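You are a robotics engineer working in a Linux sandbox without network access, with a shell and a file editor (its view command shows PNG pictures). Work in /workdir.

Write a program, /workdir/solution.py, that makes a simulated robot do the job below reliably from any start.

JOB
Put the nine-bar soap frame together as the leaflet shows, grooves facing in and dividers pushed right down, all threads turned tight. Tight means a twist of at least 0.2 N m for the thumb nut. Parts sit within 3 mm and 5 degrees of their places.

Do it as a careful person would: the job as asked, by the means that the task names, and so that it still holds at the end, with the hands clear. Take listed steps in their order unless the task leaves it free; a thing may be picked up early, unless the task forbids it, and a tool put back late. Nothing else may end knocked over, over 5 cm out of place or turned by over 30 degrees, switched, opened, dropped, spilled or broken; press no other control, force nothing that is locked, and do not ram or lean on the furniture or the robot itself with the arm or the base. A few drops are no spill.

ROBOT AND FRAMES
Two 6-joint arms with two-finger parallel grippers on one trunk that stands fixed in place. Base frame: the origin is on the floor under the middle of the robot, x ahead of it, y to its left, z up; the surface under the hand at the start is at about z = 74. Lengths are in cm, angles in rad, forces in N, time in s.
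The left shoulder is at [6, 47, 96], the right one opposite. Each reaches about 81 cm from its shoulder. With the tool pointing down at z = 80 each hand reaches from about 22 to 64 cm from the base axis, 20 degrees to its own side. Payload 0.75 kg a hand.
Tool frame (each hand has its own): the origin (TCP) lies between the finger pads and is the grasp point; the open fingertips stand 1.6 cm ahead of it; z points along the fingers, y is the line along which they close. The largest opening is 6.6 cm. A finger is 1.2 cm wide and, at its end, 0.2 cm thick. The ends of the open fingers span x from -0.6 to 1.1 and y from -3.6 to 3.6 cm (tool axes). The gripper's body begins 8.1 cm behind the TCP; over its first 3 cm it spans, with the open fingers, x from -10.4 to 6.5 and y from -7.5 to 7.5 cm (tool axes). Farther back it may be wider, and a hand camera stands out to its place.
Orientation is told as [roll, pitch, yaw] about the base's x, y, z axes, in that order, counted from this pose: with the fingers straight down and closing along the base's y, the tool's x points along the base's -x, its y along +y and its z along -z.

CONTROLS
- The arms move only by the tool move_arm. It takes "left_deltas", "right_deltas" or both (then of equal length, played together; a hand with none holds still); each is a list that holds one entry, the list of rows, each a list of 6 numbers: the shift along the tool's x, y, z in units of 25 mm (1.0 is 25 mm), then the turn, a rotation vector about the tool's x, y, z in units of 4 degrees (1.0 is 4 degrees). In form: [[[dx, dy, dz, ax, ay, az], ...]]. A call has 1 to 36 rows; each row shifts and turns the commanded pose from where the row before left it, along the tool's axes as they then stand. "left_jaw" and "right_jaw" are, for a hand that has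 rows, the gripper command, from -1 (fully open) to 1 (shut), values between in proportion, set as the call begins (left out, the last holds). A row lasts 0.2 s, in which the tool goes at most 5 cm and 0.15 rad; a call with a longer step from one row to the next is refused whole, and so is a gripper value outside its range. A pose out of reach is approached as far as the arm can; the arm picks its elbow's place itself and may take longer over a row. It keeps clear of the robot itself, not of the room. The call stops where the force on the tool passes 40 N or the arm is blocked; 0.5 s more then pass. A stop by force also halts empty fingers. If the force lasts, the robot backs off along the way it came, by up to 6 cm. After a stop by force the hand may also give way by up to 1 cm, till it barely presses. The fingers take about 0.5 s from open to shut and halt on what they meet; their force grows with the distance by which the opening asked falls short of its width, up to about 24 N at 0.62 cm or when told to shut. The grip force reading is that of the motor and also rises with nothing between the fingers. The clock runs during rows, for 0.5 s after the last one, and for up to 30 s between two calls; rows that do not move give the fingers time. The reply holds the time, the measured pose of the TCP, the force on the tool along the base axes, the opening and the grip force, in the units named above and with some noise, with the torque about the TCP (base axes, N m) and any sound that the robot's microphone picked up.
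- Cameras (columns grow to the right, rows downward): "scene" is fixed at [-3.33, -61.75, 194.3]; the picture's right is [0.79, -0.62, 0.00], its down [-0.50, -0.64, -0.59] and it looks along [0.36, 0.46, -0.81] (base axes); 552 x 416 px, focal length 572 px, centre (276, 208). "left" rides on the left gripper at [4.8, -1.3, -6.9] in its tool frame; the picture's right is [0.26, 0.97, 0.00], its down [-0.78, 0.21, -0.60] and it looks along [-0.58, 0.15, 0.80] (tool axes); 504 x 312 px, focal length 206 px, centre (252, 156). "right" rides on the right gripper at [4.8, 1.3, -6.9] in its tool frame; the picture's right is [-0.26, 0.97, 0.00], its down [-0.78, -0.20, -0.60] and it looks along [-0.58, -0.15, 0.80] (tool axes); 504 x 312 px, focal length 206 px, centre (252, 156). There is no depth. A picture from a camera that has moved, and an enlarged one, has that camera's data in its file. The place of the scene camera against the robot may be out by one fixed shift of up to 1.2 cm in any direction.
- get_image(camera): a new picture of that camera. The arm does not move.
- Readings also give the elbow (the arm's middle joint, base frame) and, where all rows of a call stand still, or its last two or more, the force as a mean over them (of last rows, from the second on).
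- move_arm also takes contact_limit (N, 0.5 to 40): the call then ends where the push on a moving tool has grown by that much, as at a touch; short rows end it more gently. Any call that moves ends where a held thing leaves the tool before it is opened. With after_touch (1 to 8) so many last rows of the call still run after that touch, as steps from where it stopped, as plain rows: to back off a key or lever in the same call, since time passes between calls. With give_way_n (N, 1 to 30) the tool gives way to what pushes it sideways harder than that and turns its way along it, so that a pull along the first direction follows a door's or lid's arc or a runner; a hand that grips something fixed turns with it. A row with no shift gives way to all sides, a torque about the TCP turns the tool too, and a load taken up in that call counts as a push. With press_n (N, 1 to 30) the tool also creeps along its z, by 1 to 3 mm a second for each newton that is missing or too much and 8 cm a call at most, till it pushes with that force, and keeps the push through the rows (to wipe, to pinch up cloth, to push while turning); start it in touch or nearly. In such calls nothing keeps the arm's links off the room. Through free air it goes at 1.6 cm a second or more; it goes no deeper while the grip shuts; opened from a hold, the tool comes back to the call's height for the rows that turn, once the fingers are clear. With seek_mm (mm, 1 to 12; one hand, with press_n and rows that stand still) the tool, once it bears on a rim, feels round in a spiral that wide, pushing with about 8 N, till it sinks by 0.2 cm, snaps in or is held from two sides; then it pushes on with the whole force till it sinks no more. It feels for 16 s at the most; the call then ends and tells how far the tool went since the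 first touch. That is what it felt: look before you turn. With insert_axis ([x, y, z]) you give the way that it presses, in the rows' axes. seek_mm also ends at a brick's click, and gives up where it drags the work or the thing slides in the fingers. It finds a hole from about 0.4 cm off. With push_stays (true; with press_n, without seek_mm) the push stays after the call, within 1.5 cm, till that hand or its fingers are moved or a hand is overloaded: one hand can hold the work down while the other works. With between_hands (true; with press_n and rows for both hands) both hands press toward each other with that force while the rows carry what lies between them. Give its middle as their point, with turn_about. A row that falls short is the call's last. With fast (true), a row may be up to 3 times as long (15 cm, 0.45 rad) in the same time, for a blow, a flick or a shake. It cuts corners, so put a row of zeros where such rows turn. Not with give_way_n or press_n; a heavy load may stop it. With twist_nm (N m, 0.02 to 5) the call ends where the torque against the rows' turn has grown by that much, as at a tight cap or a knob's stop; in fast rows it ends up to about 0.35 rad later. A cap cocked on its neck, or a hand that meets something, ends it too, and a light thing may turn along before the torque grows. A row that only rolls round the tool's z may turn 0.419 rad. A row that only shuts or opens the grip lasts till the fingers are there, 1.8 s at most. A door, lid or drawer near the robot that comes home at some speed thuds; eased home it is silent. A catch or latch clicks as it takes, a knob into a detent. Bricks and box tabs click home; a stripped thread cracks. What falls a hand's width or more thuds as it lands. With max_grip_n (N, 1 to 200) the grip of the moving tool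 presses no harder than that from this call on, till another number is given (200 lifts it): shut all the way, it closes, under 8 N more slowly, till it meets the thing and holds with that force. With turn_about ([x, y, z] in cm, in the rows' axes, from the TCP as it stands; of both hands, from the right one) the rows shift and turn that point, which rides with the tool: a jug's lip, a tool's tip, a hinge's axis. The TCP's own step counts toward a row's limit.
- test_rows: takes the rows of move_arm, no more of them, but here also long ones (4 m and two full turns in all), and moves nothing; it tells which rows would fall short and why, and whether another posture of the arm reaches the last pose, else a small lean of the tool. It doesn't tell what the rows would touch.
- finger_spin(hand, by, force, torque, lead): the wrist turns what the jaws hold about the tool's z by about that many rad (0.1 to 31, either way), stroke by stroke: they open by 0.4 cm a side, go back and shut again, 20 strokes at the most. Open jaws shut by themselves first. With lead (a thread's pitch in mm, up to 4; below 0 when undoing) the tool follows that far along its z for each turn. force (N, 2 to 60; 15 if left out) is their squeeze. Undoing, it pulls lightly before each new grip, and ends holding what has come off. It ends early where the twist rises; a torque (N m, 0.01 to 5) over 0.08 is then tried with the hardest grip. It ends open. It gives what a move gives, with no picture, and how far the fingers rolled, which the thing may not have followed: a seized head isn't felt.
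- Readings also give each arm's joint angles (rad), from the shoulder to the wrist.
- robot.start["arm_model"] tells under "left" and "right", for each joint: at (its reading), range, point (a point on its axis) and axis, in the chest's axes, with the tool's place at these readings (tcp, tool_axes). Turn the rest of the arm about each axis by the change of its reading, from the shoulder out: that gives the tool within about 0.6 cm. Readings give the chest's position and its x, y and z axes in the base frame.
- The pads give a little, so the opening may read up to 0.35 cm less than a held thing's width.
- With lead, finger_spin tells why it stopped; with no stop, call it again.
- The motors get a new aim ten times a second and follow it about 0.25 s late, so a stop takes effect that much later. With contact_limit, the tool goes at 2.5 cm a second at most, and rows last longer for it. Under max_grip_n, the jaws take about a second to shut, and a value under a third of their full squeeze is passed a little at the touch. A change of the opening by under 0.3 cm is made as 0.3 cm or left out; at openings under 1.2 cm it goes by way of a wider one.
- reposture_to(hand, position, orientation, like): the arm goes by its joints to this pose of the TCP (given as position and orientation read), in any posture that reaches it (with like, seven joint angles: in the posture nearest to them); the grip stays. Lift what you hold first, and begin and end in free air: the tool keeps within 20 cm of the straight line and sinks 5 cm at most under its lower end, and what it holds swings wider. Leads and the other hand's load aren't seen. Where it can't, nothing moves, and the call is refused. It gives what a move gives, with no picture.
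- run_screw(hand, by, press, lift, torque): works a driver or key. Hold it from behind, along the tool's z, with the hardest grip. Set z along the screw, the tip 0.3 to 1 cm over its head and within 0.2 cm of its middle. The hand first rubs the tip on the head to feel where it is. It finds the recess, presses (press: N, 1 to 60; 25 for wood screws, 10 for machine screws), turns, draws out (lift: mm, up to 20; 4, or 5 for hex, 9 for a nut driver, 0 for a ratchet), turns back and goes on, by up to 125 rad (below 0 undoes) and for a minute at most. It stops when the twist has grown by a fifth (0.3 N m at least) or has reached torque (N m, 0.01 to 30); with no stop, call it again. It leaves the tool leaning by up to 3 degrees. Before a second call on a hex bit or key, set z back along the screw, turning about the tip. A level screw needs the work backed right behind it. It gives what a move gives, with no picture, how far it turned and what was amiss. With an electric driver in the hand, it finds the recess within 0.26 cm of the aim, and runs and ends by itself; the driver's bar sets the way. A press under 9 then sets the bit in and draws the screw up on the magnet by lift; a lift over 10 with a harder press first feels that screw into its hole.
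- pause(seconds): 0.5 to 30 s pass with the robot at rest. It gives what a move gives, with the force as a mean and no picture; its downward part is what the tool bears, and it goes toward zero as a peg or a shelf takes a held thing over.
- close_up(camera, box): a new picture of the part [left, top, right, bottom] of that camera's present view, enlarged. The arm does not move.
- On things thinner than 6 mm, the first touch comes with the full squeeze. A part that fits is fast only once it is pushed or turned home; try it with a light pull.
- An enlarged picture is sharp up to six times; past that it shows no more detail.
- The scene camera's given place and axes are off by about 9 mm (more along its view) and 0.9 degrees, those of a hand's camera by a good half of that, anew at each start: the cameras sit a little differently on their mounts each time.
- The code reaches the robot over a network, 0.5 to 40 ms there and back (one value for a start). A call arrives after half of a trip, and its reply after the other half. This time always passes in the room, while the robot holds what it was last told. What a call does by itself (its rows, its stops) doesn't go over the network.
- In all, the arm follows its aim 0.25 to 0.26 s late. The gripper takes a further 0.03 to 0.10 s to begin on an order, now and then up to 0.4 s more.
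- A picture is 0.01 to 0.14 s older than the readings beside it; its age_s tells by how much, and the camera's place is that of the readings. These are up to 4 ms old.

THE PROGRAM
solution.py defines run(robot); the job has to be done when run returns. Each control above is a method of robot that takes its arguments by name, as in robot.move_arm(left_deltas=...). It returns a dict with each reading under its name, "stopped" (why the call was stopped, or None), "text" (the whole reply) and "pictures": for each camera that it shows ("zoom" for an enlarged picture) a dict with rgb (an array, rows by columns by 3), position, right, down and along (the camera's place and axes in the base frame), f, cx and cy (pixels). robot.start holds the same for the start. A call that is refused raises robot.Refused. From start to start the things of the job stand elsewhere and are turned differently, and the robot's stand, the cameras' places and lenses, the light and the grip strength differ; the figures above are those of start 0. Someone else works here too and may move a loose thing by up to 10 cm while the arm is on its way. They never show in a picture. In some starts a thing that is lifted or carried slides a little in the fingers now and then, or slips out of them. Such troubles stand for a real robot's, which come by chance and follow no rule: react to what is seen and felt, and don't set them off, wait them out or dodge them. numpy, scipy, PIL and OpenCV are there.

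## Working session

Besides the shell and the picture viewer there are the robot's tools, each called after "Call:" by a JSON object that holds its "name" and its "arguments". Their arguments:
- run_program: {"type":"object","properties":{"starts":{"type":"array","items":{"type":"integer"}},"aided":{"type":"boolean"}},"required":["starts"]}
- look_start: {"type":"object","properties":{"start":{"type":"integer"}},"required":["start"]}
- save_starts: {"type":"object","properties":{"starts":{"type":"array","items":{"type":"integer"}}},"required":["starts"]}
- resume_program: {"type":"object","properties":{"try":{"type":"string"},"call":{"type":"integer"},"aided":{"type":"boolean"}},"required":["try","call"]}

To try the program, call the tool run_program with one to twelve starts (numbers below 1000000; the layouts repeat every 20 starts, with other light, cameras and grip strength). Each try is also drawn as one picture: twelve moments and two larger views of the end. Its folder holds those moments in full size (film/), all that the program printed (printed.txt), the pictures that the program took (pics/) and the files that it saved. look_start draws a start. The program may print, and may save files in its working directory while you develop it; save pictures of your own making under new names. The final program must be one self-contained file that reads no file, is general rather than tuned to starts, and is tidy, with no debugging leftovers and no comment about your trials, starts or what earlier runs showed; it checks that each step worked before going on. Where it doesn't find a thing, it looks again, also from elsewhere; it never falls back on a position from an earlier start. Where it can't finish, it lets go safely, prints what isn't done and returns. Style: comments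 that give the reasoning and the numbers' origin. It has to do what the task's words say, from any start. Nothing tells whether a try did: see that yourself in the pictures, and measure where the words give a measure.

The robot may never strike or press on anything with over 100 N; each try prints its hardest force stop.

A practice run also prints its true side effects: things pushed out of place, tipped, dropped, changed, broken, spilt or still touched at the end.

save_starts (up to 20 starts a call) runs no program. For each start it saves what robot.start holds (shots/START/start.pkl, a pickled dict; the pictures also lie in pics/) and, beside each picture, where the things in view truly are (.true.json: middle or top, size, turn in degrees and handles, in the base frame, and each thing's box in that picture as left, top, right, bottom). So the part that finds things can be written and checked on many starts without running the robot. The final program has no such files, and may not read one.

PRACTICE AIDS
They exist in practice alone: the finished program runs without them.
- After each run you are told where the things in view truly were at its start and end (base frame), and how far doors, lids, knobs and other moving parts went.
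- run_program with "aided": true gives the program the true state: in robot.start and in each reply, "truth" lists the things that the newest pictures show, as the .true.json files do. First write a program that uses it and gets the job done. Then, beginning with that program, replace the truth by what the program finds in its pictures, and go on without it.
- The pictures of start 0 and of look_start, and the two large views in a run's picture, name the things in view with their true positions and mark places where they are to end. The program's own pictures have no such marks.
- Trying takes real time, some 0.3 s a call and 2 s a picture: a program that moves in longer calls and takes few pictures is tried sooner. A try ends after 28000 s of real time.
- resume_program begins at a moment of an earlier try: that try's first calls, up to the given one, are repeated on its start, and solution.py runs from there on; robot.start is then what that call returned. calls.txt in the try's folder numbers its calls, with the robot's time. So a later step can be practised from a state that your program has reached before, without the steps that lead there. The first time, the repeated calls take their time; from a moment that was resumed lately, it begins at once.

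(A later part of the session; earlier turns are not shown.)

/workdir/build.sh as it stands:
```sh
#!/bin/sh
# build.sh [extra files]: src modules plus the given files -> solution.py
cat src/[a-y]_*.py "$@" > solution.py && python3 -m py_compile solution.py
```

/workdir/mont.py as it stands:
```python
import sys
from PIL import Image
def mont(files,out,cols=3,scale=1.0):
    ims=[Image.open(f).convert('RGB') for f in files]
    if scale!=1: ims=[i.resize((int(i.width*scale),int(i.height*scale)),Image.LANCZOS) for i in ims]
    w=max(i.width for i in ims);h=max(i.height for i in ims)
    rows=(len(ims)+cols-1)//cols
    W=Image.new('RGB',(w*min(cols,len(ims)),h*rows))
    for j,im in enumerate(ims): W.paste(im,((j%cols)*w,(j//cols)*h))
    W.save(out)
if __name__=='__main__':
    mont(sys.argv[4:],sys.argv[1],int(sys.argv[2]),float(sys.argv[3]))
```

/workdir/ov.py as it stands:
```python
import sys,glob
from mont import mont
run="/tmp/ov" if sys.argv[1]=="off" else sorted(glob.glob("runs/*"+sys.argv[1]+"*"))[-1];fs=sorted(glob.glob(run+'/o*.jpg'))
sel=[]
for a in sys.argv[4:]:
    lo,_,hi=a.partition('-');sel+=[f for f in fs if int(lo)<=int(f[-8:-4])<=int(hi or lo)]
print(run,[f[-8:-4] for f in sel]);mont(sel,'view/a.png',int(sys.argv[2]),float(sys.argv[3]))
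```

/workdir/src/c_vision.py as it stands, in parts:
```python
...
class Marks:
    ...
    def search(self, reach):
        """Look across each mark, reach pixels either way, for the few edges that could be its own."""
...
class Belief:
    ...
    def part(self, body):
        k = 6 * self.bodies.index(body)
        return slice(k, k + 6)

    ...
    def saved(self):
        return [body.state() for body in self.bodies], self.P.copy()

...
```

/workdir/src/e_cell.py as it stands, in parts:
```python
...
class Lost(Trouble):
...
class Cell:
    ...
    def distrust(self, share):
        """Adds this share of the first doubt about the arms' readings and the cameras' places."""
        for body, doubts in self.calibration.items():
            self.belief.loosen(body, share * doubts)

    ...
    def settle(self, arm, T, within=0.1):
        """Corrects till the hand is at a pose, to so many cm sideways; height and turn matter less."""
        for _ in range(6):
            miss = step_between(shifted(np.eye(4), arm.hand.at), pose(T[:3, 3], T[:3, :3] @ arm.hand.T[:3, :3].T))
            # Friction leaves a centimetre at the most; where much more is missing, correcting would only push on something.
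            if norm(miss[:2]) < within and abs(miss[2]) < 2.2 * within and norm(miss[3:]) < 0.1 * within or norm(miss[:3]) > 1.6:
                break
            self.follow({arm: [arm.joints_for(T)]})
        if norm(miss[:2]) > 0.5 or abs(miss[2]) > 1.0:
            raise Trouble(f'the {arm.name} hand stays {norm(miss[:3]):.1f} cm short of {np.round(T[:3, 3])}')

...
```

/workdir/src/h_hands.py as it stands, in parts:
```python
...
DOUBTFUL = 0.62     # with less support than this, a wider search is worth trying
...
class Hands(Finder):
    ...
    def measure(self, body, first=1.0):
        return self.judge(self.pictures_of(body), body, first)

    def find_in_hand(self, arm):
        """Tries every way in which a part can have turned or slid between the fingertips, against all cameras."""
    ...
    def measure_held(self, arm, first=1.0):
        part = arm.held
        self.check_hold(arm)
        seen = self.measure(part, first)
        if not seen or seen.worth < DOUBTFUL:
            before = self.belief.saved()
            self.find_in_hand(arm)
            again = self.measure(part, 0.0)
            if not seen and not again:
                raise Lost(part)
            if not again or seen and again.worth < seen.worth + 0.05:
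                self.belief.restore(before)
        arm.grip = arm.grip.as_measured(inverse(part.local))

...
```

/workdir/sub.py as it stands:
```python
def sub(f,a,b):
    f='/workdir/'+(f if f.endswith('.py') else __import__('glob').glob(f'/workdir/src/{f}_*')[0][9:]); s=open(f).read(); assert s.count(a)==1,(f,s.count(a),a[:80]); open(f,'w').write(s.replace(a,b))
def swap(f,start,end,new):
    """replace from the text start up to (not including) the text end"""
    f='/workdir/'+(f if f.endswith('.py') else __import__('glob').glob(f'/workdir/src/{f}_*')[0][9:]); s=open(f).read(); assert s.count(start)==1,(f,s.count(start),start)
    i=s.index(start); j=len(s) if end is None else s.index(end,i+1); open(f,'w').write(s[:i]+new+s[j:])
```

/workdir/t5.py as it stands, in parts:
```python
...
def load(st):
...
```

```bash
cd /workdir; grep -h "judged.*nut" runs/03[14]_*/log.txt | python3 -c "
import sys,re,numpy as np
v=np.array([[float(x) for x in re.search(r'nut: array\(\[([^\]]*)\]',l).group(1).split(',')] for l in sys.stdin if 'nut: array' in l])
print(len(v),np.percentile(v[:,0],[0.2,0.5,1,2,5,10,25,50]))
"
```

```text
844 [0.     0.0043 0.4544 0.7    0.76   0.79   0.84   0.89  ]
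```

```bash
cd /workdir && python3 - <<'E'
from sub import *
sub('h',"""        if not seen or seen.worth < DOUBTFUL:
            before = self.belief.saved()
            self.find_in_hand(arm)
            again = self.measure(part, 0.0)
            if not seen and not again:
                raise Lost(part)
            if not again or seen and again.worth < seen.worth + 0.05:
""","""        # A black nut between black fingers scores low even where it fits rightly.
        if not seen or seen.worth < DOUBTFUL and part.kind != 'nut':
            before = self.belief.saved()
            self.find_in_hand(arm)
            if not seen:
                self.distrust(0.05)
            again = self.measure(part, 0.0)
            if not seen and not again:
                raise Lost(part)
            if not again or seen and again.worth < seen.worth + 0.1:
""")
E
python3 ov.py 034_start189 3 0.5 1030-1070; python3 - <<'E'
import pickle,numpy as np
f=open('/workdir/runs/034_start189/replies.pkl','rb')
while True:
    try: n,c,k,r=pickle.load(f)
    except EOFError: break
    if 1044<=n<=1064 and c=='move_arm': print(n,len(k.get('left_deltas',[[]])[0]),k.get('left_jaw'),r['left_position'],r['left_orientation'],r['left_wrist_force'],r['left_grip_width'],r['left_joint angles'])
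E
```

```text
runs/034_start189 ['1036', '1045', '1051', '1062', '1069', '1070']
1044 7 None [56.25, 2.65, 84.55] [0.046, -0.64, -0.206] [-6.6, 7.6, 0.2] 4.03 [0.84, 0.986, 0.0, 0.822, -0.525, 0.888, 0.89]
1046 4 None [56.27, 2.69, 84.3] [0.045, -0.644, -0.211] [3.3, -3.2, 0.6] 4.03 [0.84, 0.986, 0.0, 0.833, -0.532, 0.876, 0.895]
1047 4 1.0 [56.3, 2.73, 84.3] [0.045, -0.644, -0.209] [-1.7, 0.6, 0.5] 2.57 [0.838, 0.986, 0.0, 0.833, -0.532, 0.876, 0.895]
1048 9 None [56.65, 3.33, 83.87] [0.044, -0.614, -1.272] [-11.8, 8.4, 3.7] 2.57 [0.618, 0.962, 0.0, 0.881, 0.447, 0.815, -0.869]
1049 3 -0.21212121212121215 [56.53, 3.44, 83.39] [0.037, -0.609, -1.267] [5.6, -4.4, 0.2] 3.99 [0.616, 0.967, 0.0, 0.887, 0.452, 0.813, -0.874]
1050 7 None [56.38, 2.86, 84.31] [0.042, -0.646, -0.209] [3.6, -2.9, 0.0] 3.99 [0.834, 0.981, 0.0, 0.841, -0.532, 0.867, 0.894]
1052 4 None [56.38, 2.76, 83.82] [0.052, -0.639, -0.209] [5.5, -5.3, 0.2] 3.99 [0.838, 1.004, 0.0, 0.812, -0.529, 0.888, 0.892]
1053 4 None [56.27, 2.69, 83.48] [0.047, -0.633, -0.216] [2.9, -4.6, -0.9] 3.99 [0.836, 1.002, 0.0, 0.822, -0.522, 0.876, 0.885]
1054 4 None [56.39, 2.67, 83.77] [0.047, -0.641, -0.214] [2.5, -3.1, -1.9] 3.99 [0.836, 1.0, 0.0, 0.819, -0.525, 0.876, 0.885]
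1055 4 None [56.37, 2.7, 84.05] [0.045, -0.642, -0.208] [2.7, -2.0, -1.4] 3.99 [0.838, 0.997, 0.0, 0.82, -0.527, 0.881, 0.892]
1056 4 None [56.48, 2.49, 84.54] [0.038, -0.646, -0.206] [0.8, -1.7, -1.1] 3.99 [0.838, 0.995, 0.0, 0.805, -0.52, 0.887, 0.883]
1057 4 None [56.24, 2.92, 83.6] [0.054, -0.639, -0.213] [9.4, -9.0, -1.8] 3.99 [0.838, 0.995, 0.0, 0.838, -0.536, 0.873, 0.899]
1058 4 1.0 [56.2, 2.83, 83.63] [0.054, -0.637, -0.218] [4.4, -5.1, 0.5] 2.41 [0.838, 0.993, 0.0, 0.838, -0.532, 0.871, 0.894]
1059 9 None [56.48, 3.64, 83.34] [0.042, -0.599, -1.273] [-10.0, 7.8, 0.2] 2.41 [0.616, 0.963, 0.0, 0.89, 0.436, 0.819, -0.867]
1060 3 -0.21212121212121215 [56.46, 3.5, 83.47] [0.033, -0.606, -1.267] [7.2, -5.9, -1.1] 4.03 [0.616, 0.965, 0.0, 0.885, 0.45, 0.822, -0.873]
1061 7 None [56.48, 2.45, 85.95] [0.028, -0.662, -0.199] [-7.0, 7.6, 0.9] 4.03 [0.838, 0.967, 0.0, 0.82, -0.525, 0.883, 0.888]
1064 4 -0.5848484848484852 [56.49, 2.44, 85.95] [0.026, -0.662, -0.199] [-2.5, 3.3, -0.2] 5.21 [0.838, 0.967, 0.0, 0.819, -0.525, 0.883, 0.888]
```

```bash
cd /workdir && python3 - <<'E'
from sub import *
sub('e',"# Friction leaves a centimetre at the most; where much more is missing, correcting would only push on something.",
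"# Friction seldom leaves over a centimetre; where much more is missing, correcting might only push on something.")
E
cp -r src old/src_035 && ./build.sh devhook.py
```

```text
(no output)
```

Call:
{"name": "run_program", "arguments": {"starts": [200,202,209,210,211,212,213,214,215,216,218,219], "aided": true}}

```text
start 200: the program ran to its end; ended at 1930 s after 1039 calls; force stops 0; side effects: none; picture: runs/035_start200/film.png
truly, at the start (base frame, cm): frame base middle [51.7, -1.7, 78.4], turned 170.0 degrees; frame side middle [53.2, 30.9, 77.1], turned -88.0 degrees; frame side middle [57.6, 31.0, 77.1], turned -88.0 degrees; frame end middle [53.8, -27.5, 77.1], turned -90.0 degrees; frame end middle [58.2, -27.5, 77.1], turned -90.0 degrees; long divider middle [45.6, 30.7, 76.9], turned -88.0 degrees; long divider middle [49.2, 30.8, 76.9], turned -88.0 degrees; cross divider middle [46.2, -27.5, 76.9], turned -90.0 degrees; cross divider middle [49.8, -27.5, 76.9], turned -90.0 degrees; clamp bar middle [41.4, 30.5, 76.2], turned -88.0 degrees; clamp bar middle [30.6, 28.8, 74.6], turned -95.0 degrees; thumb nut middle [32.0, -6.2, 74.8], turned -146.0 degrees; thumb nut middle [39.7, -25.1, 75.6], turned 90.0 degrees; thumb nut middle [38.5, -30.6, 75.6], turned -5.0 degrees; thumb nut middle [69.7, -37.5, 74.8], turned -123.0 degrees; long parts rack middle [47.6, 30.7, 75.1], turned -88.0 degrees
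truly, at the end (base frame, cm): frame base middle [38.5, 1.1, 78.4], turned -179.0 degrees; frame side middle [38.4, 9.1, 77.9], turned 1.0 degrees; frame side middle [38.6, -7.0, 77.9], turned -179.0 degrees; frame end middle [28.0, 0.9, 77.9], turned 91.0 degrees; frame end middle [48.9, 1.2, 77.9], turned -89.0 degrees; long divider middle [38.5, 3.6, 78.1], turned 1.0 degrees; long divider middle [38.5, -1.5, 78.1], turned 1.0 degrees; cross divider middle [35.1, 1.1, 78.1], turned -89.0 degrees; cross divider middle [41.8, 1.1, 78.1], turned -89.0 degrees; clamp bar middle [38.4, 9.0, 80.8], turned 1.0 degrees; clamp bar middle [38.5, -7.0, 80.8], turned -180.0 degrees; thumb nut middle [50.4, -6.8, 82.2], turned 9.0 degrees; thumb nut middle [26.6, 9.0, 82.2], turned -15.0 degrees; thumb nut middle [50.2, 9.3, 82.2], turned -149.0 degrees; long parts rack middle [47.6, 30.7, 75.1], turned -88.0 degrees; short parts rack middle [47.8, -27.5, 75.1], turned -90.0 degrees
truly, parts that move: microwave door turns from 0 (shut) to 100 (open) degrees: 0 at the start, 0 to 0 on the way, 0 at the end
The frame is together and all nuts are tight.
8.  ])}
[1036 2055s] tight 40.5 [0.26 0.3  0.39] [0.02 0.04 0.05] TRUE [50.2, 9.3, 82.2] y-149.0 t0
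[1036 2055s] checkpoint t 1919.5
[1039 2057s] end

start 202: the program ran to its end; ended at 1632 s after 905 calls; force stops 0; side effects: none; picture: runs/035_start202/film.png
truly, at the start (base frame, cm): frame base middle [49.9, -1.2, 78.4], turned -84.0 degrees; frame side middle [54.6, 29.7, 77.1], turned -88.0 degrees; frame side middle [59.0, 29.9, 77.1], turned -88.0 degrees; frame end middle [53.8, -27.5, 77.1], turned -90.0 degrees; frame end middle [58.2, -27.5, 77.1], turned -90.0 degrees; long divider middle [47.0, 29.4, 76.9], turned -88.0 degrees; long divider middle [50.6, 29.5, 76.9], turned -88.0 degrees; cross divider middle [46.2, -27.5, 76.9], turned -90.0 degrees; cross divider middle [49.8, -27.5, 76.9], turned -90.0 degrees; clamp bar middle [42.8, 29.2, 76.2], turned -88.0 degrees; clamp bar middle [38.8, 29.1, 76.2], turned -88.0 degrees; thumb nut middle [43.1, -44.2, 74.8], turned -24.0 degrees; thumb nut middle [39.7, -25.1, 75.6], turned 90.0 degrees; thumb nut middle [39.7, -29.9, 75.6], turned 90.0 degrees; short parts rack middle [48.2, -27.5, 75.1], turned -90.0 degrees; long parts rack middle [49.0, 29.5, 75.1], turned -88.0 degrees
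truly, at the end (base frame, cm): frame base middle [38.0, -2.5, 78.4], turned -90.0 degrees; frame side middle [46.1, -2.5, 77.9], turned -90.0 degrees; frame side middle [30.0, -2.5, 77.9], turned 90.0 degrees; frame end middle [38.0, -13.0, 77.9], turned -180.0 degrees; frame end middle [38.0, 7.9, 77.9], turned 0.0 degrees; long divider middle [35.5, -2.5, 78.1], turned -90.0 degrees; long divider middle [40.6, -2.4, 78.1], turned -90.0 degrees; cross divider middle [38.1, -5.8, 78.1], turned -180.0 degrees; cross divider middle [38.1, 0.9, 78.1], turned -180.0 degrees; clamp bar middle [46.1, -2.6, 80.8], turned 90.0 degrees; clamp bar middle [30.0, -2.6, 80.8], turned -90.0 degrees; thumb nut middle [29.9, -14.3, 82.2], turned -57.0 degrees; thumb nut middle [29.9, 9.3, 82.2], turned 63.0 degrees; thumb nut middle [46.0, 9.2, 82.2], turned 100.0 degrees; thumb nut middle [46.0, -14.4, 82.2], turned 175.0 degrees; long parts rack middle [48.9, 29.5, 75.1], turned -88.0 degrees
The frame is together and all nuts are tight.
2, 288.  ])}
[902 1721s] tight 39.2 [0.22 0.22 0.36] [0.03 0.01 0.05] TRUE [29.9, 9.3, 82.2] y63.0 t0
[902 1721s] checkpoint t 1619.7
[905 1724s] end

start 209: the program ran to its end; ended at 2016 s after 1147 calls; force stops 0; side effects: none; picture: runs/035_start209/film.png
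truly, at the start (base frame, cm): frame base middle [57.2, -7.6, 78.4], turned 171.0 degrees; frame side middle [59.0, 22.9, 77.1], turned -86.0 degrees; frame side middle [63.4, 23.2, 77.1], turned -86.0 degrees; frame end middle [58.8, -32.5, 77.1], turned -90.0 degrees; frame end middle [63.2, -32.5, 77.1], turned -90.0 degrees; long divider middle [51.4, 22.4, 76.9], turned -86.0 degrees; long divider middle [55.0, 22.6, 76.9], turned -86.0 degrees; cross divider middle [51.2, -32.5, 76.9], turned -90.0 degrees; cross divider middle [54.8, -32.5, 76.9], turned -90.0 degrees; clamp bar middle [47.3, 22.1, 76.2], turned -86.0 degrees; clamp bar middle [41.5, 27.0, 76.2], turned -87.0 degrees; thumb nut middle [51.3, -48.3, 74.8], turned 66.0 degrees; thumb nut middle [44.7, -30.1, 75.6], turned 90.0 degrees; thumb nut middle [44.7, -34.9, 75.6], turned 90.0 degrees; thumb nut middle [37.0, -29.7, 74.8], turned 60.0 degrees; long parts rack middle [53.4, 22.5, 75.1], turned -86.0 degrees
truly, at the end (base frame, cm): frame base middle [45.1, -3.4, 78.4], turned 176.0 degrees; frame side middle [45.8, 4.6, 77.9], turned -4.0 degrees; frame side middle [44.6, -11.5, 77.9], turned 176.0 degrees; frame end middle [34.7, -2.6, 77.9], turned 86.0 degrees; frame end middle [55.5, -4.3, 77.9], turned -94.0 degrees; long divider middle [45.4, -0.9, 78.1], turned 175.0 degrees; long divider middle [45.0, -5.9, 78.1], turned -5.0 degrees; cross divider middle [41.9, -3.1, 78.1], turned -94.0 degrees; cross divider middle [48.5, -3.6, 78.1], turned -94.0 degrees; clamp bar middle [45.8, 4.5, 80.8], turned -4.0 degrees; clamp bar middle [44.7, -11.5, 80.8], turned 175.0 degrees; thumb nut middle [34.0, 5.5, 82.2], turned 13.0 degrees; thumb nut middle [56.3, -12.3, 82.2],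 turned 31.0 degrees; thumb nut middle [32.8, -10.6, 82.2], turned 39.0 degrees; thumb nut middle [57.5, 3.7, 82.2], turned 49.0 degrees; short parts rack middle [53.2, -32.5, 75.1], turned -90.0 degrees
The frame is together and all nuts are tight.
386.  ])}
[1144 2060s] tight 39.7 [0.13 0.25 0.35] [0.03 0.05 0.04] TRUE [57.5, 3.7, 82.2] y49.0 t0
[1144 2060s] checkpoint t 2002.1
[1147 2064s] end

start 210: the program ran to its end; ended at 1578 s after 875 calls; force stops 0; side effects: none; picture: runs/035_start210/film.png
truly, at the start (base frame, cm): frame base middle [51.5, 3.9, 78.4], turned -82.0 degrees; frame side middle [49.5, 35.7, 77.1], turned -94.0 degrees; frame side middle [53.9, 35.4, 77.1], turned -94.0 degrees; frame end middle [48.8, -22.5, 77.1], turned -90.0 degrees; frame end middle [53.2, -22.5, 77.1], turned -90.0 degrees; long divider middle [41.9, 36.3, 76.9], turned -94.0 degrees; long divider middle [45.5, 36.0, 76.9], turned -94.0 degrees; cross divider middle [41.2, -22.5, 76.9], turned -90.0 degrees; cross divider middle [44.8, -22.5, 76.9], turned -90.0 degrees; clamp bar middle [37.7, 36.6, 76.2], turned -94.0 degrees; clamp bar middle [33.7, 36.9, 76.2], turned -94.0 degrees; thumb nut middle [31.2, 17.4, 74.8], turned -177.0 degrees; thumb nut middle [34.7, -20.1, 75.6], turned 90.0 degrees; thumb nut middle [34.7, -24.9, 75.6], turned 90.0 degrees; thumb nut middle [40.4, -34.0, 74.8], turned 116.0 degrees; short parts rack middle [43.2, -22.5, 75.1], turned -90.0 degrees
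truly, at the end (base frame, cm): frame base middle [32.8, 2.2, 78.4], turned -91.0 degrees; frame side middle [40.9, 2.1, 77.9], turned -91.0 degrees; frame side middle [24.8, 2.4, 77.9], turned 89.0 degrees; frame end middle [32.7, -8.2, 77.9], turned 179.0 degrees; frame end middle [33.1, 12.6, 77.9], turned -1.0 degrees; long divider middle [30.4, 2.3, 78.1], turned -91.0 degrees; long divider middle [35.4, 2.2, 78.1], turned -91.0 degrees; cross divider middle [32.8, -1.1, 78.1], turned 179.0 degrees; cross divider middle [33.0, 5.6, 78.1], turned 179.0 degrees; clamp bar middle [40.9, 2.2, 80.8], turned -91.0 degrees; clamp bar middle [24.9, 2.3, 80.8], turned -91.0 degrees; thumb nut middle [41.1, 13.9, 82.2], turned 112.0 degrees; thumb nut middle [40.7, -9.7, 82.2], turned -11.0 degrees; thumb nut middle [24.6, -9.4, 82.2], turned -24.0 degrees; thumb nut middle [25.0, 14.2, 82.2], turned 49.0 degrees; long parts rack middle [43.7, 36.1, 75.1], turned -94.0 degrees
The frame is together and all nuts are tight.
, 260.  ])}
[872 1756s] tight 39.1 [0.24 0.26 0.36] [0.04 0.04 0.03] TRUE [25.0, 14.2, 82.2] y49.0 t0
[872 1756s] checkpoint t 1560.1
[875 1761s] end

start 211: the program ran to its end; ended at 1659 s after 887 calls; force stops 0; side effects: none; picture: runs/035_start211/film.png
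truly, at the start (base frame, cm): frame base middle [50.3, -1.6, 78.4], turned -89.0 degrees; frame side middle [53.1, 28.8, 77.1], turned -94.0 degrees; frame side middle [57.5, 28.4, 77.1], turned -94.0 degrees; frame end middle [53.8, -27.5, 77.1], turned -90.0 degrees; frame end middle [58.2, -27.5, 77.1], turned -90.0 degrees; long divider middle [45.5, 29.3, 76.9], turned -94.0 degrees; long divider middle [49.1, 29.1, 76.9], turned -94.0 degrees; cross divider middle [46.2, -27.5, 76.9], turned -90.0 degrees; cross divider middle [49.8, -27.5, 76.9], turned -90.0 degrees; clamp bar middle [41.3, 29.7, 76.2], turned -94.0 degrees; clamp bar middle [32.0, 28.5, 75.0], turned 77.0 degrees; thumb nut middle [32.8, -2.1, 74.8], turned 63.0 degrees; thumb nut middle [39.7, -25.1, 75.6], turned 90.0 degrees; thumb nut middle [39.7, -29.9, 75.6], turned 90.0 degrees; thumb nut middle [41.6, -44.7, 74.8], turned 90.0 degrees; short parts rack middle [48.2, -27.5, 75.1], turned -90.0 degrees
truly, at the end (base frame, cm): frame base middle [37.6, -2.5, 78.4], turned -89.0 degrees; frame side middle [45.7, -2.4, 77.9], turned -89.0 degrees; frame side middle [29.6, -2.7, 77.9], turned 91.0 degrees; frame end middle [37.8, -13.0, 77.9], turned -179.0 degrees; frame end middle [37.5, 7.9, 77.9], turned 1.0 degrees; long divider middle [35.1, -2.6, 78.1], turned -89.0 degrees; long divider middle [40.2, -2.5, 78.1], turned 91.0 degrees; cross divider middle [37.7, -5.9, 78.1], turned -179.0 degrees; cross divider middle [37.6, 0.8, 78.1], turned -179.0 degrees; clamp bar middle [29.6, -2.8, 80.8], turned -89.0 degrees; clamp bar middle [45.7, -2.3, 80.8], turned -89.0 degrees; thumb nut middle [45.8, -14.2, 82.2], turned -28.0 degrees; thumb nut middle [29.4, 9.2, 82.2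], turned 57.0 degrees; thumb nut middle [29.7, -14.4, 82.2], turned 27.0 degrees; thumb nut middle [45.5, 9.4, 82.2], turned -87.0 degrees; long parts rack middle [47.4, 29.2, 75.1], turned -94.0 degrees
The frame is together and all nuts are tight.
9, 208.  ])}
[884 1754s] tight 39.1 [0.2  0.23 0.37] [0.03 0.01 0.03] TRUE [29.4, 9.2, 82.2] y57.0 t0
[884 1754s] checkpoint t 1643.6
[887 1758s] end

start 212: the program ran to its end; ended at 1749 s after 919 calls; force stops 0; side effects: none; picture: runs/035_start212/film.png
truly, at the start (base frame, cm): frame base middle [55.8, 0.4, 78.4], turned -90.0 degrees; frame side middle [53.0, 30.7, 77.1], turned -88.0 degrees; frame side middle [57.4, 30.9, 77.1], turned -88.0 degrees; frame end middle [53.8, -27.5, 77.1], turned -90.0 degrees; frame end middle [58.2, -27.5, 77.1], turned -90.0 degrees; long divider middle [45.4, 30.5, 76.9], turned -88.0 degrees; long divider middle [49.0, 30.6, 76.9], turned -88.0 degrees; cross divider middle [46.2, -27.5, 76.9], turned -90.0 degrees; cross divider middle [49.8, -27.5, 76.9], turned -90.0 degrees; clamp bar middle [41.2, 30.4, 76.2], turned -88.0 degrees; clamp bar middle [33.7, 37.7, 75.6], turned -81.0 degrees; thumb nut middle [31.3, -31.6, 74.8], turned -33.0 degrees; thumb nut middle [39.7, -25.1, 75.6], turned 90.0 degrees; thumb nut middle [39.7, -29.9, 75.6], turned 90.0 degrees; thumb nut middle [35.7, 0.2, 74.8], turned -65.0 degrees; short parts rack middle [48.2, -27.5, 75.1], turned -90.0 degrees
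truly, at the end (base frame, cm): frame base middle [38.3, -2.7, 78.4], turned -90.0 degrees; frame side middle [46.4, -2.7, 77.9], turned -90.0 degrees; frame side middle [30.2, -2.6, 77.9], turned 90.0 degrees; frame end middle [38.3, -13.1, 77.9], turned 180.0 degrees; frame end middle [38.4, 7.8, 77.9], turned 0.0 degrees; long divider middle [35.8, -2.6, 78.1], turned -90.0 degrees; long divider middle [40.9, -2.6, 78.1], turned -90.0 degrees; cross divider middle [38.4, -6.0, 78.1], turned -180.0 degrees; cross divider middle [38.4, 0.7, 78.1], turned 0.0 degrees; clamp bar middle [30.3, -2.7, 80.8], turned -90.0 degrees; clamp bar middle [46.4, -2.7, 80.8], turned -90.0 degrees; thumb nut middle [30.2, -14.5, 82.2], turned -98.0 degrees; thumb nut middle [46.4, 9.1, 82.2], turned 77.0 degrees; thumb nut middle [46.3, -14.5, 82.2], turned 51.0 degrees; thumb nut middle [30.3, 9.1, 82.2], turned -135.0 degrees; long parts rack middle [47.4, 30.6, 75.1], turned -88.0 degrees
The frame is together and all nuts are tight.
 201.  ])}
[916 1930s] tight 39.3 [0.22 0.33 0.39] [0.04 0.01 0.04] TRUE [30.3, 9.1, 82.2] y-135.0 t0
[916 1930s] checkpoint t 1734.1
[919 1933s] end

start 213: the program ran to its end; ended at 1632 s after 869 calls; force stops 0; side effects: none; picture: runs/035_start213/film.png
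truly, at the start (base frame, cm): frame base middle [46.0, -0.5, 78.4], turned -97.0 degrees; frame side middle [42.7, 31.8, 77.1], turned -91.0 degrees; frame side middle [47.1, 31.7, 77.1], turned -91.0 degrees; frame end middle [43.8, -27.5, 77.1], turned -90.0 degrees; frame end middle [48.2, -27.5, 77.1], turned -90.0 degrees; long divider middle [35.1, 31.9, 76.9], turned -91.0 degrees; long divider middle [38.7, 31.8, 76.9], turned -91.0 degrees; cross divider middle [36.2, -27.5, 76.9], turned -90.0 degrees; cross divider middle [39.8, -27.5, 76.9], turned -90.0 degrees; clamp bar middle [30.9, 31.9, 76.2], turned -91.0 degrees; clamp bar middle [26.9, 32.0, 76.2], turned -91.0 degrees; thumb nut middle [42.9, -40.9, 74.8], turned -67.0 degrees; thumb nut middle [29.7, -25.1, 75.6], turned 90.0 degrees; thumb nut middle [29.7, -29.9, 75.6], turned 90.0 degrees; short parts rack middle [38.2, -27.5, 75.1], turned -90.0 degrees; long parts rack middle [37.1, 31.8, 75.1], turned -91.0 degrees
truly, at the end (base frame, cm): frame base middle [32.2, -1.2, 78.4], turned -90.0 degrees; frame side middle [40.3, -1.1, 77.9], turned -90.0 degrees; frame side middle [24.1, -1.2, 77.9], turned 91.0 degrees; frame end middle [32.3, -11.7, 77.9], turned -180.0 degrees; frame end middle [32.2, 9.3, 77.9], turned 0.0 degrees; long divider middle [29.7, -1.2, 78.1], turned -90.0 degrees; long divider middle [34.8, -1.1, 78.1], turned 90.0 degrees; cross divider middle [32.3, -4.5, 78.1], turned -180.0 degrees; cross divider middle [32.2, 2.2, 78.1], turned -180.0 degrees; clamp bar middle [40.3, -1.2, 80.8], turned -90.0 degrees; clamp bar middle [24.2, -1.3, 80.8], turned -90.0 degrees; thumb nut middle [40.3, -12.9, 82.2], turned -170.0 degrees; thumb nut middle [24.2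, -13.1, 82.2], turned 32.0 degrees; thumb nut middle [24.0, 10.5, 82.2], turned 24.0 degrees; thumb nut middle [40.1, 10.7, 82.2], turned 179.0 degrees; long parts rack middle [37.0, 31.8, 75.1], turned -91.0 degrees
The frame is together and all nuts are tight.
, 309.  ])}
[866 1795s] tight 39.5 [0.2  0.2  0.42] [0.02 0.02 0.04] TRUE [24.0, 10.5, 82.2] y24.0 t0
[866 1795s] checkpoint t 1617.1
[869 1799s] end

start 214: the program ran to its end; ended at 1601 s after 849 calls; force stops 0; side effects: none; picture: runs/035_start214/film.png
truly, at the start (base frame, cm): frame base middle [50.7, 4.8, 78.4], turned -91.0 degrees; frame side middle [53.0, 34.2, 77.1], turned -91.0 degrees; frame side middle [57.4, 34.2, 77.1], turned -91.0 degrees; frame end middle [53.8, -22.5, 77.1], turned -90.0 degrees; frame end middle [58.2, -22.5, 77.1], turned -90.0 degrees; long divider middle [45.4, 34.4, 76.9], turned -91.0 degrees; long divider middle [49.0, 34.3, 76.9], turned -91.0 degrees; cross divider middle [46.2, -22.5, 76.9], turned -90.0 degrees; cross divider middle [49.8, -22.5, 76.9], turned -90.0 degrees; clamp bar middle [41.2, 34.5, 76.2], turned -91.0 degrees; clamp bar middle [37.2, 34.6, 76.2], turned -91.0 degrees; thumb nut middle [36.0, -31.8, 75.6], turned -29.0 degrees; thumb nut middle [39.7, -20.1, 75.6], turned 90.0 degrees; thumb nut middle [39.7, -24.9, 75.6], turned 90.0 degrees; thumb nut middle [34.2, -25.1, 75.0], turned -165.0 degrees; long parts rack middle [47.4, 34.4, 75.1], turned -91.0 degrees
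truly, at the end (base frame, cm): frame base middle [39.6, 2.8, 78.4], turned -86.0 degrees; frame side middle [47.6, 3.4, 77.9], turned -86.0 degrees; frame side middle [31.6, 2.3, 77.9], turned 94.0 degrees; frame end middle [40.4, -7.6, 77.9], turned -176.0 degrees; frame end middle [38.9, 13.3, 77.9], turned 4.0 degrees; long divider middle [37.1, 2.7, 78.1], turned -86.0 degrees; long divider middle [42.2, 3.0, 78.1], turned -86.0 degrees; cross divider middle [39.9, -0.5, 78.1], turned -176.0 degrees; cross divider middle [39.4, 6.2, 78.1], turned 4.0 degrees; clamp bar middle [47.7, 3.3, 80.8], turned 94.0 degrees; clamp bar middle [31.7, 2.2, 80.8], turned -86.0 degrees; thumb nut middle [32.4, -9.5, 82.2], turned -82.0 degrees; thumb nut middle [48.4, -8.4, 82.2], turned 9.0 degrees; thumb nut middle [30.7, 14.0, 82.2], turned -106.0 degrees; thumb nut middle [46.8, 15.1, 82.2], turned -155.0 degrees; long parts rack middle [47.3, 34.4, 75.1], turned -91.0 degrees
truly, parts that move: microwave door turns from 0 (shut) to 100 (open) degrees: 0 at the start, 0 to 0 on the way, 0 at the end
The frame is together and all nuts are tight.
308.  ])}
[845 1741s] tight 39.6 [0.27 0.31 0.52] [0.04 0.02 0.04] TRUE [30.7, 14.0, 82.2] y-106.0 t0
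[845 1741s] checkpoint t 1583.3
[849 1745s] end

start 215: the program ran to its end; ended at 1663 s after 927 calls; force stops 0; side effects: none; picture: runs/035_start215/film.png
truly, at the start (base frame, cm): frame base middle [51.2, -0.5, 78.4], turned -90.0 degrees; frame side middle [53.8, 29.5, 77.1], turned -90.0 degrees; frame side middle [58.2, 29.5, 77.1], turned -90.0 degrees; frame end middle [53.8, -27.5, 77.1], turned -90.0 degrees; frame end middle [58.2, -27.5, 77.1], turned -90.0 degrees; long divider middle [46.2, 29.5, 76.9], turned -90.0 degrees; long divider middle [49.8, 29.5, 76.9], turned -90.0 degrees; cross divider middle [46.2, -27.5, 76.9], turned -90.0 degrees; cross divider middle [49.8, -27.5, 76.9], turned -90.0 degrees; clamp bar middle [42.0, 29.5, 76.2], turned -90.0 degrees; clamp bar middle [33.9, 17.4, 75.5], turned -104.0 degrees; thumb nut middle [32.1, -39.4, 74.8], turned 153.0 degrees; thumb nut middle [39.7, -25.1, 75.6], turned 90.0 degrees; thumb nut middle [39.7, -29.9, 75.6], turned 90.0 degrees; thumb nut middle [42.2, -47.7, 74.8], turned -145.0 degrees; long parts rack middle [48.2, 29.5, 75.1], turned -90.0 degrees
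truly, at the end (base frame, cm): frame base middle [37.4, -2.9, 78.4], turned -90.0 degrees; frame side middle [45.5, -3.0, 77.9], turned -90.0 degrees; frame side middle [29.4, -2.9, 77.9], turned 90.0 degrees; frame end middle [37.5, -13.4, 77.9], turned 180.0 degrees; frame end middle [37.5, 7.5, 77.9], turned 0.0 degrees; long divider middle [34.9, -2.9, 78.1], turned -90.0 degrees; long divider middle [40.0, -2.9, 78.1], turned -90.0 degrees; cross divider middle [37.5, -6.3, 78.1], turned 180.0 degrees; cross divider middle [37.5, 0.4, 78.1], turned 0.0 degrees; clamp bar middle [45.6, -3.0, 80.8], turned 90.0 degrees; clamp bar middle [29.5, -3.0, 80.8], turned -90.0 degrees; thumb nut middle [45.4, -14.8, 82.2], turned 99.0 degrees; thumb nut middle [29.5, 8.9, 82.2], turned 39.0 degrees; thumb nut middle [45.6, 8.8, 82.2], turned 88.0 degrees; thumb nut middle [29.3, -14.7, 82.2], turned 173.0 degrees; long parts rack middle [48.2, 29.5, 75.1], turned -90.0 degrees
The frame is together and all nuts are tight.
1, 247.  ])}
[923 1875s] tight 39.4 [0.19 0.32 0.35] [0.02 0.   0.04] TRUE [29.5, 8.9, 82.2] y39.0 t0
[923 1875s] checkpoint t 1645.8
[927 1880s] end

start 216: the program ran to its end; ended at 1972 s after 1022 calls; force stops 0; side effects: none; picture: runs/035_start216/film.png
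truly, at the start (base frame, cm): frame base middle [55.1, -1.9, 78.4], turned -89.0 degrees; frame side middle [53.7, 29.4, 77.1], turned -93.0 degrees; frame side middle [58.1, 29.1, 77.1], turned -93.0 degrees; frame end middle [53.8, -27.5, 77.1], turned -90.0 degrees; frame end middle [58.2, -27.5, 77.1], turned -90.0 degrees; long divider middle [46.2, 29.8, 76.9], turned -93.0 degrees; long divider middle [49.8, 29.6, 76.9], turned -93.0 degrees; cross divider middle [46.2, -27.5, 76.9], turned -90.0 degrees; cross divider middle [49.8, -27.5, 76.9], turned -90.0 degrees; clamp bar middle [42.0, 30.1, 76.2], turned -93.0 degrees; clamp bar middle [38.0, 30.3, 76.2], turned -93.0 degrees; thumb nut middle [33.9, -28.9, 74.8], turned -44.0 degrees; thumb nut middle [39.7, -25.1, 75.6], turned 90.0 degrees; thumb nut middle [39.7, -29.9, 75.6], turned 90.0 degrees; thumb nut middle [30.5, 4.3, 74.8], turned 36.0 degrees; short parts rack middle [48.2, -27.5, 75.1], turned -90.0 degrees
truly, at the end (base frame, cm): frame base middle [38.1, -2.8, 78.4], turned -91.0 degrees; frame side middle [46.2, -2.8, 77.9], turned -91.0 degrees; frame side middle [30.1, -2.6, 77.9], turned 89.0 degrees; frame end middle [38.0, -13.2, 77.9], turned 179.0 degrees; frame end middle [38.2, 7.7, 77.9], turned -1.0 degrees; long divider middle [35.5, -2.7, 78.1], turned 89.0 degrees; long divider middle [40.6, -2.8, 78.1], turned 89.0 degrees; cross divider middle [38.0, -6.0, 78.1], turned 179.0 degrees; cross divider middle [38.2, 0.7, 78.1], turned 179.0 degrees; clamp bar middle [46.2, -2.8, 80.8], turned 89.0 degrees; clamp bar middle [30.1, -2.7, 80.8], turned 89.0 degrees; thumb nut middle [46.0, -14.7, 82.2], turned -112.0 degrees; thumb nut middle [29.9, -14.4, 82.2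], turned 16.0 degrees; thumb nut middle [46.3, 8.9, 82.2], turned 78.0 degrees; thumb nut middle [30.2, 9.2, 82.2], turned -40.0 degrees; long parts rack middle [48.2, 29.7, 75.1], turned -93.0 degrees
The frame is together and all nuts are tight.
84.  ])}
[1019 2132s] tight 39.2 [0.15 0.28 0.36] [0.01 0.   0.04] TRUE [30.2, 9.2, 82.2] y-40.0 t0
[1019 2132s] checkpoint t 1957.2
[1022 2135s] end

start 218: the program ran to its end; ended at 1928 s after 1017 calls; force stops 0; side effects: none; picture: runs/035_start218/film.png
truly, at the start (base frame, cm): frame base middle [47.6, -12.2, 78.4], turned -6.0 degrees; frame side middle [48.3, 21.9, 77.1], turned -91.0 degrees; frame side middle [52.7, 21.8, 77.1], turned -91.0 degrees; frame end middle [48.8, -37.5, 77.1], turned -90.0 degrees; frame end middle [53.2, -37.5, 77.1], turned -90.0 degrees; long divider middle [40.7, 22.1, 76.9], turned -91.0 degrees; long divider middle [44.3, 22.0, 76.9], turned -91.0 degrees; cross divider middle [41.2, -37.5, 76.9], turned -90.0 degrees; cross divider middle [44.8, -37.5, 76.9], turned -90.0 degrees; clamp bar middle [36.5, 22.2, 76.2], turned -91.0 degrees; clamp bar middle [32.3, 18.3, 76.2], turned 92.0 degrees; thumb nut middle [30.7, -54.8, 74.8], turned 74.0 degrees; thumb nut middle [34.7, -35.1, 75.6], turned 90.0 degrees; thumb nut middle [34.7, -39.9, 75.6], turned 90.0 degrees; thumb nut middle [26.5, -47.0, 74.8], turned -23.0 degrees; short parts rack middle [43.2, -37.5, 75.1], turned -90.0 degrees
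truly, at the end (base frame, cm): frame base middle [35.3, -3.6, 78.4], turned -1.0 degrees; frame side middle [35.5, 4.4, 77.9], turned -1.0 degrees; frame side middle [35.1, -11.7, 77.9], turned 179.0 degrees; frame end middle [45.7, -3.9, 77.9], turned -91.0 degrees; frame end middle [24.9, -3.4, 77.9], turned 88.0 degrees; long divider middle [35.4, -1.1, 78.1], turned -1.0 degrees; long divider middle [35.2, -6.2, 78.1], turned 179.0 degrees; cross divider middle [31.9, -3.5, 78.1], turned -92.0 degrees; cross divider middle [38.6, -3.7, 78.1], turned -92.0 degrees; clamp bar middle [35.2, -11.7, 80.8], turned 178.0 degrees; clamp bar middle [35.5, 4.4, 80.8], turned 178.0 degrees; thumb nut middle [47.3, 4.1, 82.2], turned 78.0 degrees; thumb nut middle [23.3, -11.4, 82.2], turned 61.0 degrees; thumb nut middle [23.7, 4.7, 82.2], turned -21.0 degrees; short parts rack middle [43.2, -37.5, 75.1], turned -90.0 degrees; long parts rack middle [42.7, 22.0, 75.1], turned -91.0 degrees
The frame is together and all nuts are tight.
332.  ])}
[1014 2104s] tight 39.0 [0.25 0.33 0.36] [0.04 0.03 0.03] TRUE [47.3, 4.1, 82.2] y78.0 t0
[1014 2104s] checkpoint t 1917.3
[1017 2107s] end

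start 219: the program ran to its end; ended at 1659 s after 887 calls; force stops 0; side effects: none; picture: runs/035_start219/film.png
truly, at the start (base frame, cm): frame base middle [50.1, 5.4, 78.4], turned -91.0 degrees; frame side middle [54.6, 36.5, 77.1], turned -88.0 degrees; frame side middle [59.0, 36.6, 77.1], turned -88.0 degrees; frame end middle [53.8, -22.5, 77.1], turned -90.0 degrees; frame end middle [58.2, -22.5, 77.1], turned -90.0 degrees; long divider middle [47.0, 36.3, 76.9], turned -88.0 degrees; long divider middle [50.6, 36.4, 76.9], turned -88.0 degrees; cross divider middle [46.2, -22.5, 76.9], turned -90.0 degrees; cross divider middle [49.8, -22.5, 76.9], turned -90.0 degrees; clamp bar middle [42.8, 36.1, 76.2], turned -88.0 degrees; clamp bar middle [35.0, 38.6, 74.6], turned 93.0 degrees; thumb nut middle [37.1, -14.7, 75.6], turned 169.0 degrees; thumb nut middle [39.7, -20.1, 75.6], turned 90.0 degrees; thumb nut middle [39.7, -24.9, 75.6], turned 90.0 degrees; thumb nut middle [41.9, -38.8, 74.8], turned -158.0 degrees; short parts rack middle [48.2, -22.5, 75.1], turned -90.0 degrees
truly, at the end (base frame, cm): frame base middle [39.7, 2.7, 78.4], turned -86.0 degrees; frame side middle [47.8, 3.3, 77.9], turned -86.0 degrees; frame end middle [40.4, -7.8, 77.9], turned -176.0 degrees; frame end middle [39.1, 13.2, 77.9], turned 4.0 degrees; long divider middle [37.2, 2.5, 78.1], turned -86.0 degrees; long divider middle [42.3, 2.9, 78.1], turned -86.0 degrees; cross divider middle [40.0, -0.6, 78.1], turned -176.0 degrees; cross divider middle [39.6, 6.1, 78.1], turned -176.0 degrees; clamp bar middle [31.7, 2.1, 80.8], turned -86.0 degrees; clamp bar middle [47.9, 3.2, 80.8], turned -86.0 degrees; thumb nut middle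 [46.9, 15.0, 82.2], turned 145.0 degrees; thumb nut middle [32.5, -9.6, 82.2], turned 14.0 degrees; thumb nut middle [30.9, 13.9, 82.2], turned -116.0 degrees; thumb nut middle [48.6, -8.5, 82.2], turned 178.0 degrees; long parts rack middle [48.8, 36.3, 75.1], turned -88.0 degrees; short parts rack middle [47.9, -22.5, 75.1], turned -90.0 degrees
The frame is together and all nuts are tight.
323.  ])}
[883 1881s] tight 39.8 [0.23 0.32 0.44] [0.01 0.04 0.04] TRUE [30.9, 13.9, 82.2] y-116.0 t0
[883 1881s] checkpoint t 1642.4
[887 1886s] end
```

View /workdir/runs/035_start209/film.png

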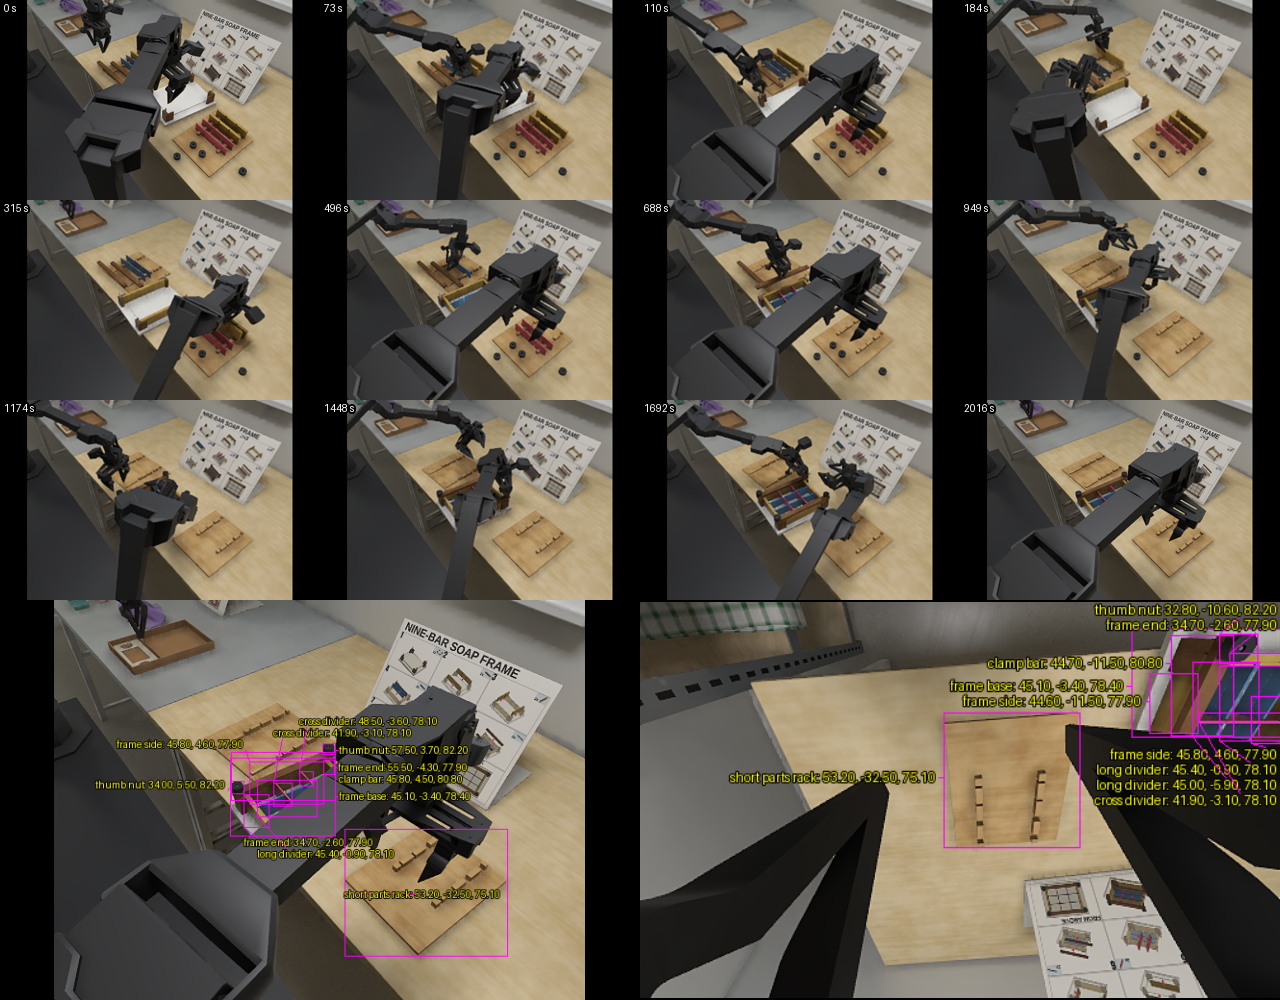

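```bash
cd /workdir; grep -E "TROUBLE|check True|in hand|TEXT|stopped|Traceback" runs/035_*/log.txt | sed 's/runs.035_start//; s/.log.txt//' | cut -c1-170
```

```text
200:[347 783s] TROUBLE a bar is not where it was
200:[409 936s] TROUBLE the bar has turned in the fingers so that it cannot be put in
211:[134 415s] check True [-0.04 -0.02  0.06 -0.04 -0.02  0.06]
211:[404 882s] TROUBLE the bar has turned in the fingers so that it cannot be put in
212:[422 1042s] TROUBLE the left arm has no clear way to [30. -7. 97.]
212:[428 1062s] TROUBLE a bar is not where it was
213:[35 322s] TROUBLE the arm was stopped: a pose was out of reach
213:[42 357s] TROUBLE a nut is not where it was
213:[115 466s] stopped: stopped in row 7 (left hand): the held thing left the tool; the commanded pose is now the measured one
213:[115 466s] TROUBLE the arm was stopped: stopped in row 7 (left hand): the held thing left the tool; the commanded pose is now the measured one
214:[441 1057s] TROUBLE a nut is not where it was
215:[24 330s] TROUBLE the bar lies otherwise than it seemed from afar
216:[75 409s] stopped: stopped in row 7 (left hand): the held thing left the tool; the commanded pose is now the measured one
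216:[75 409s] TROUBLE the arm was stopped: stopped in row 7 (left hand): the held thing left the tool; the commanded pose is now the measured one
216:[289 945s] stopped: stopped in row 7 (left hand): the held thing left the tool; the commanded pose is now the measured one
216:[289 945s] TROUBLE the arm was stopped: stopped in row 7 (left hand): the held thing left the tool; the commanded pose is now the measured one
218:[131 476s] stopped: stopped in row 10 (right hand): the held thing left the tool; the commanded pose is now the measured one
218:[131 476s] TROUBLE the arm was stopped: stopped in row 10 (right hand): the held thing left the tool; the commanded pose is now the measured one
219:[460 1241s] TROUBLE a nut is not where it was
```

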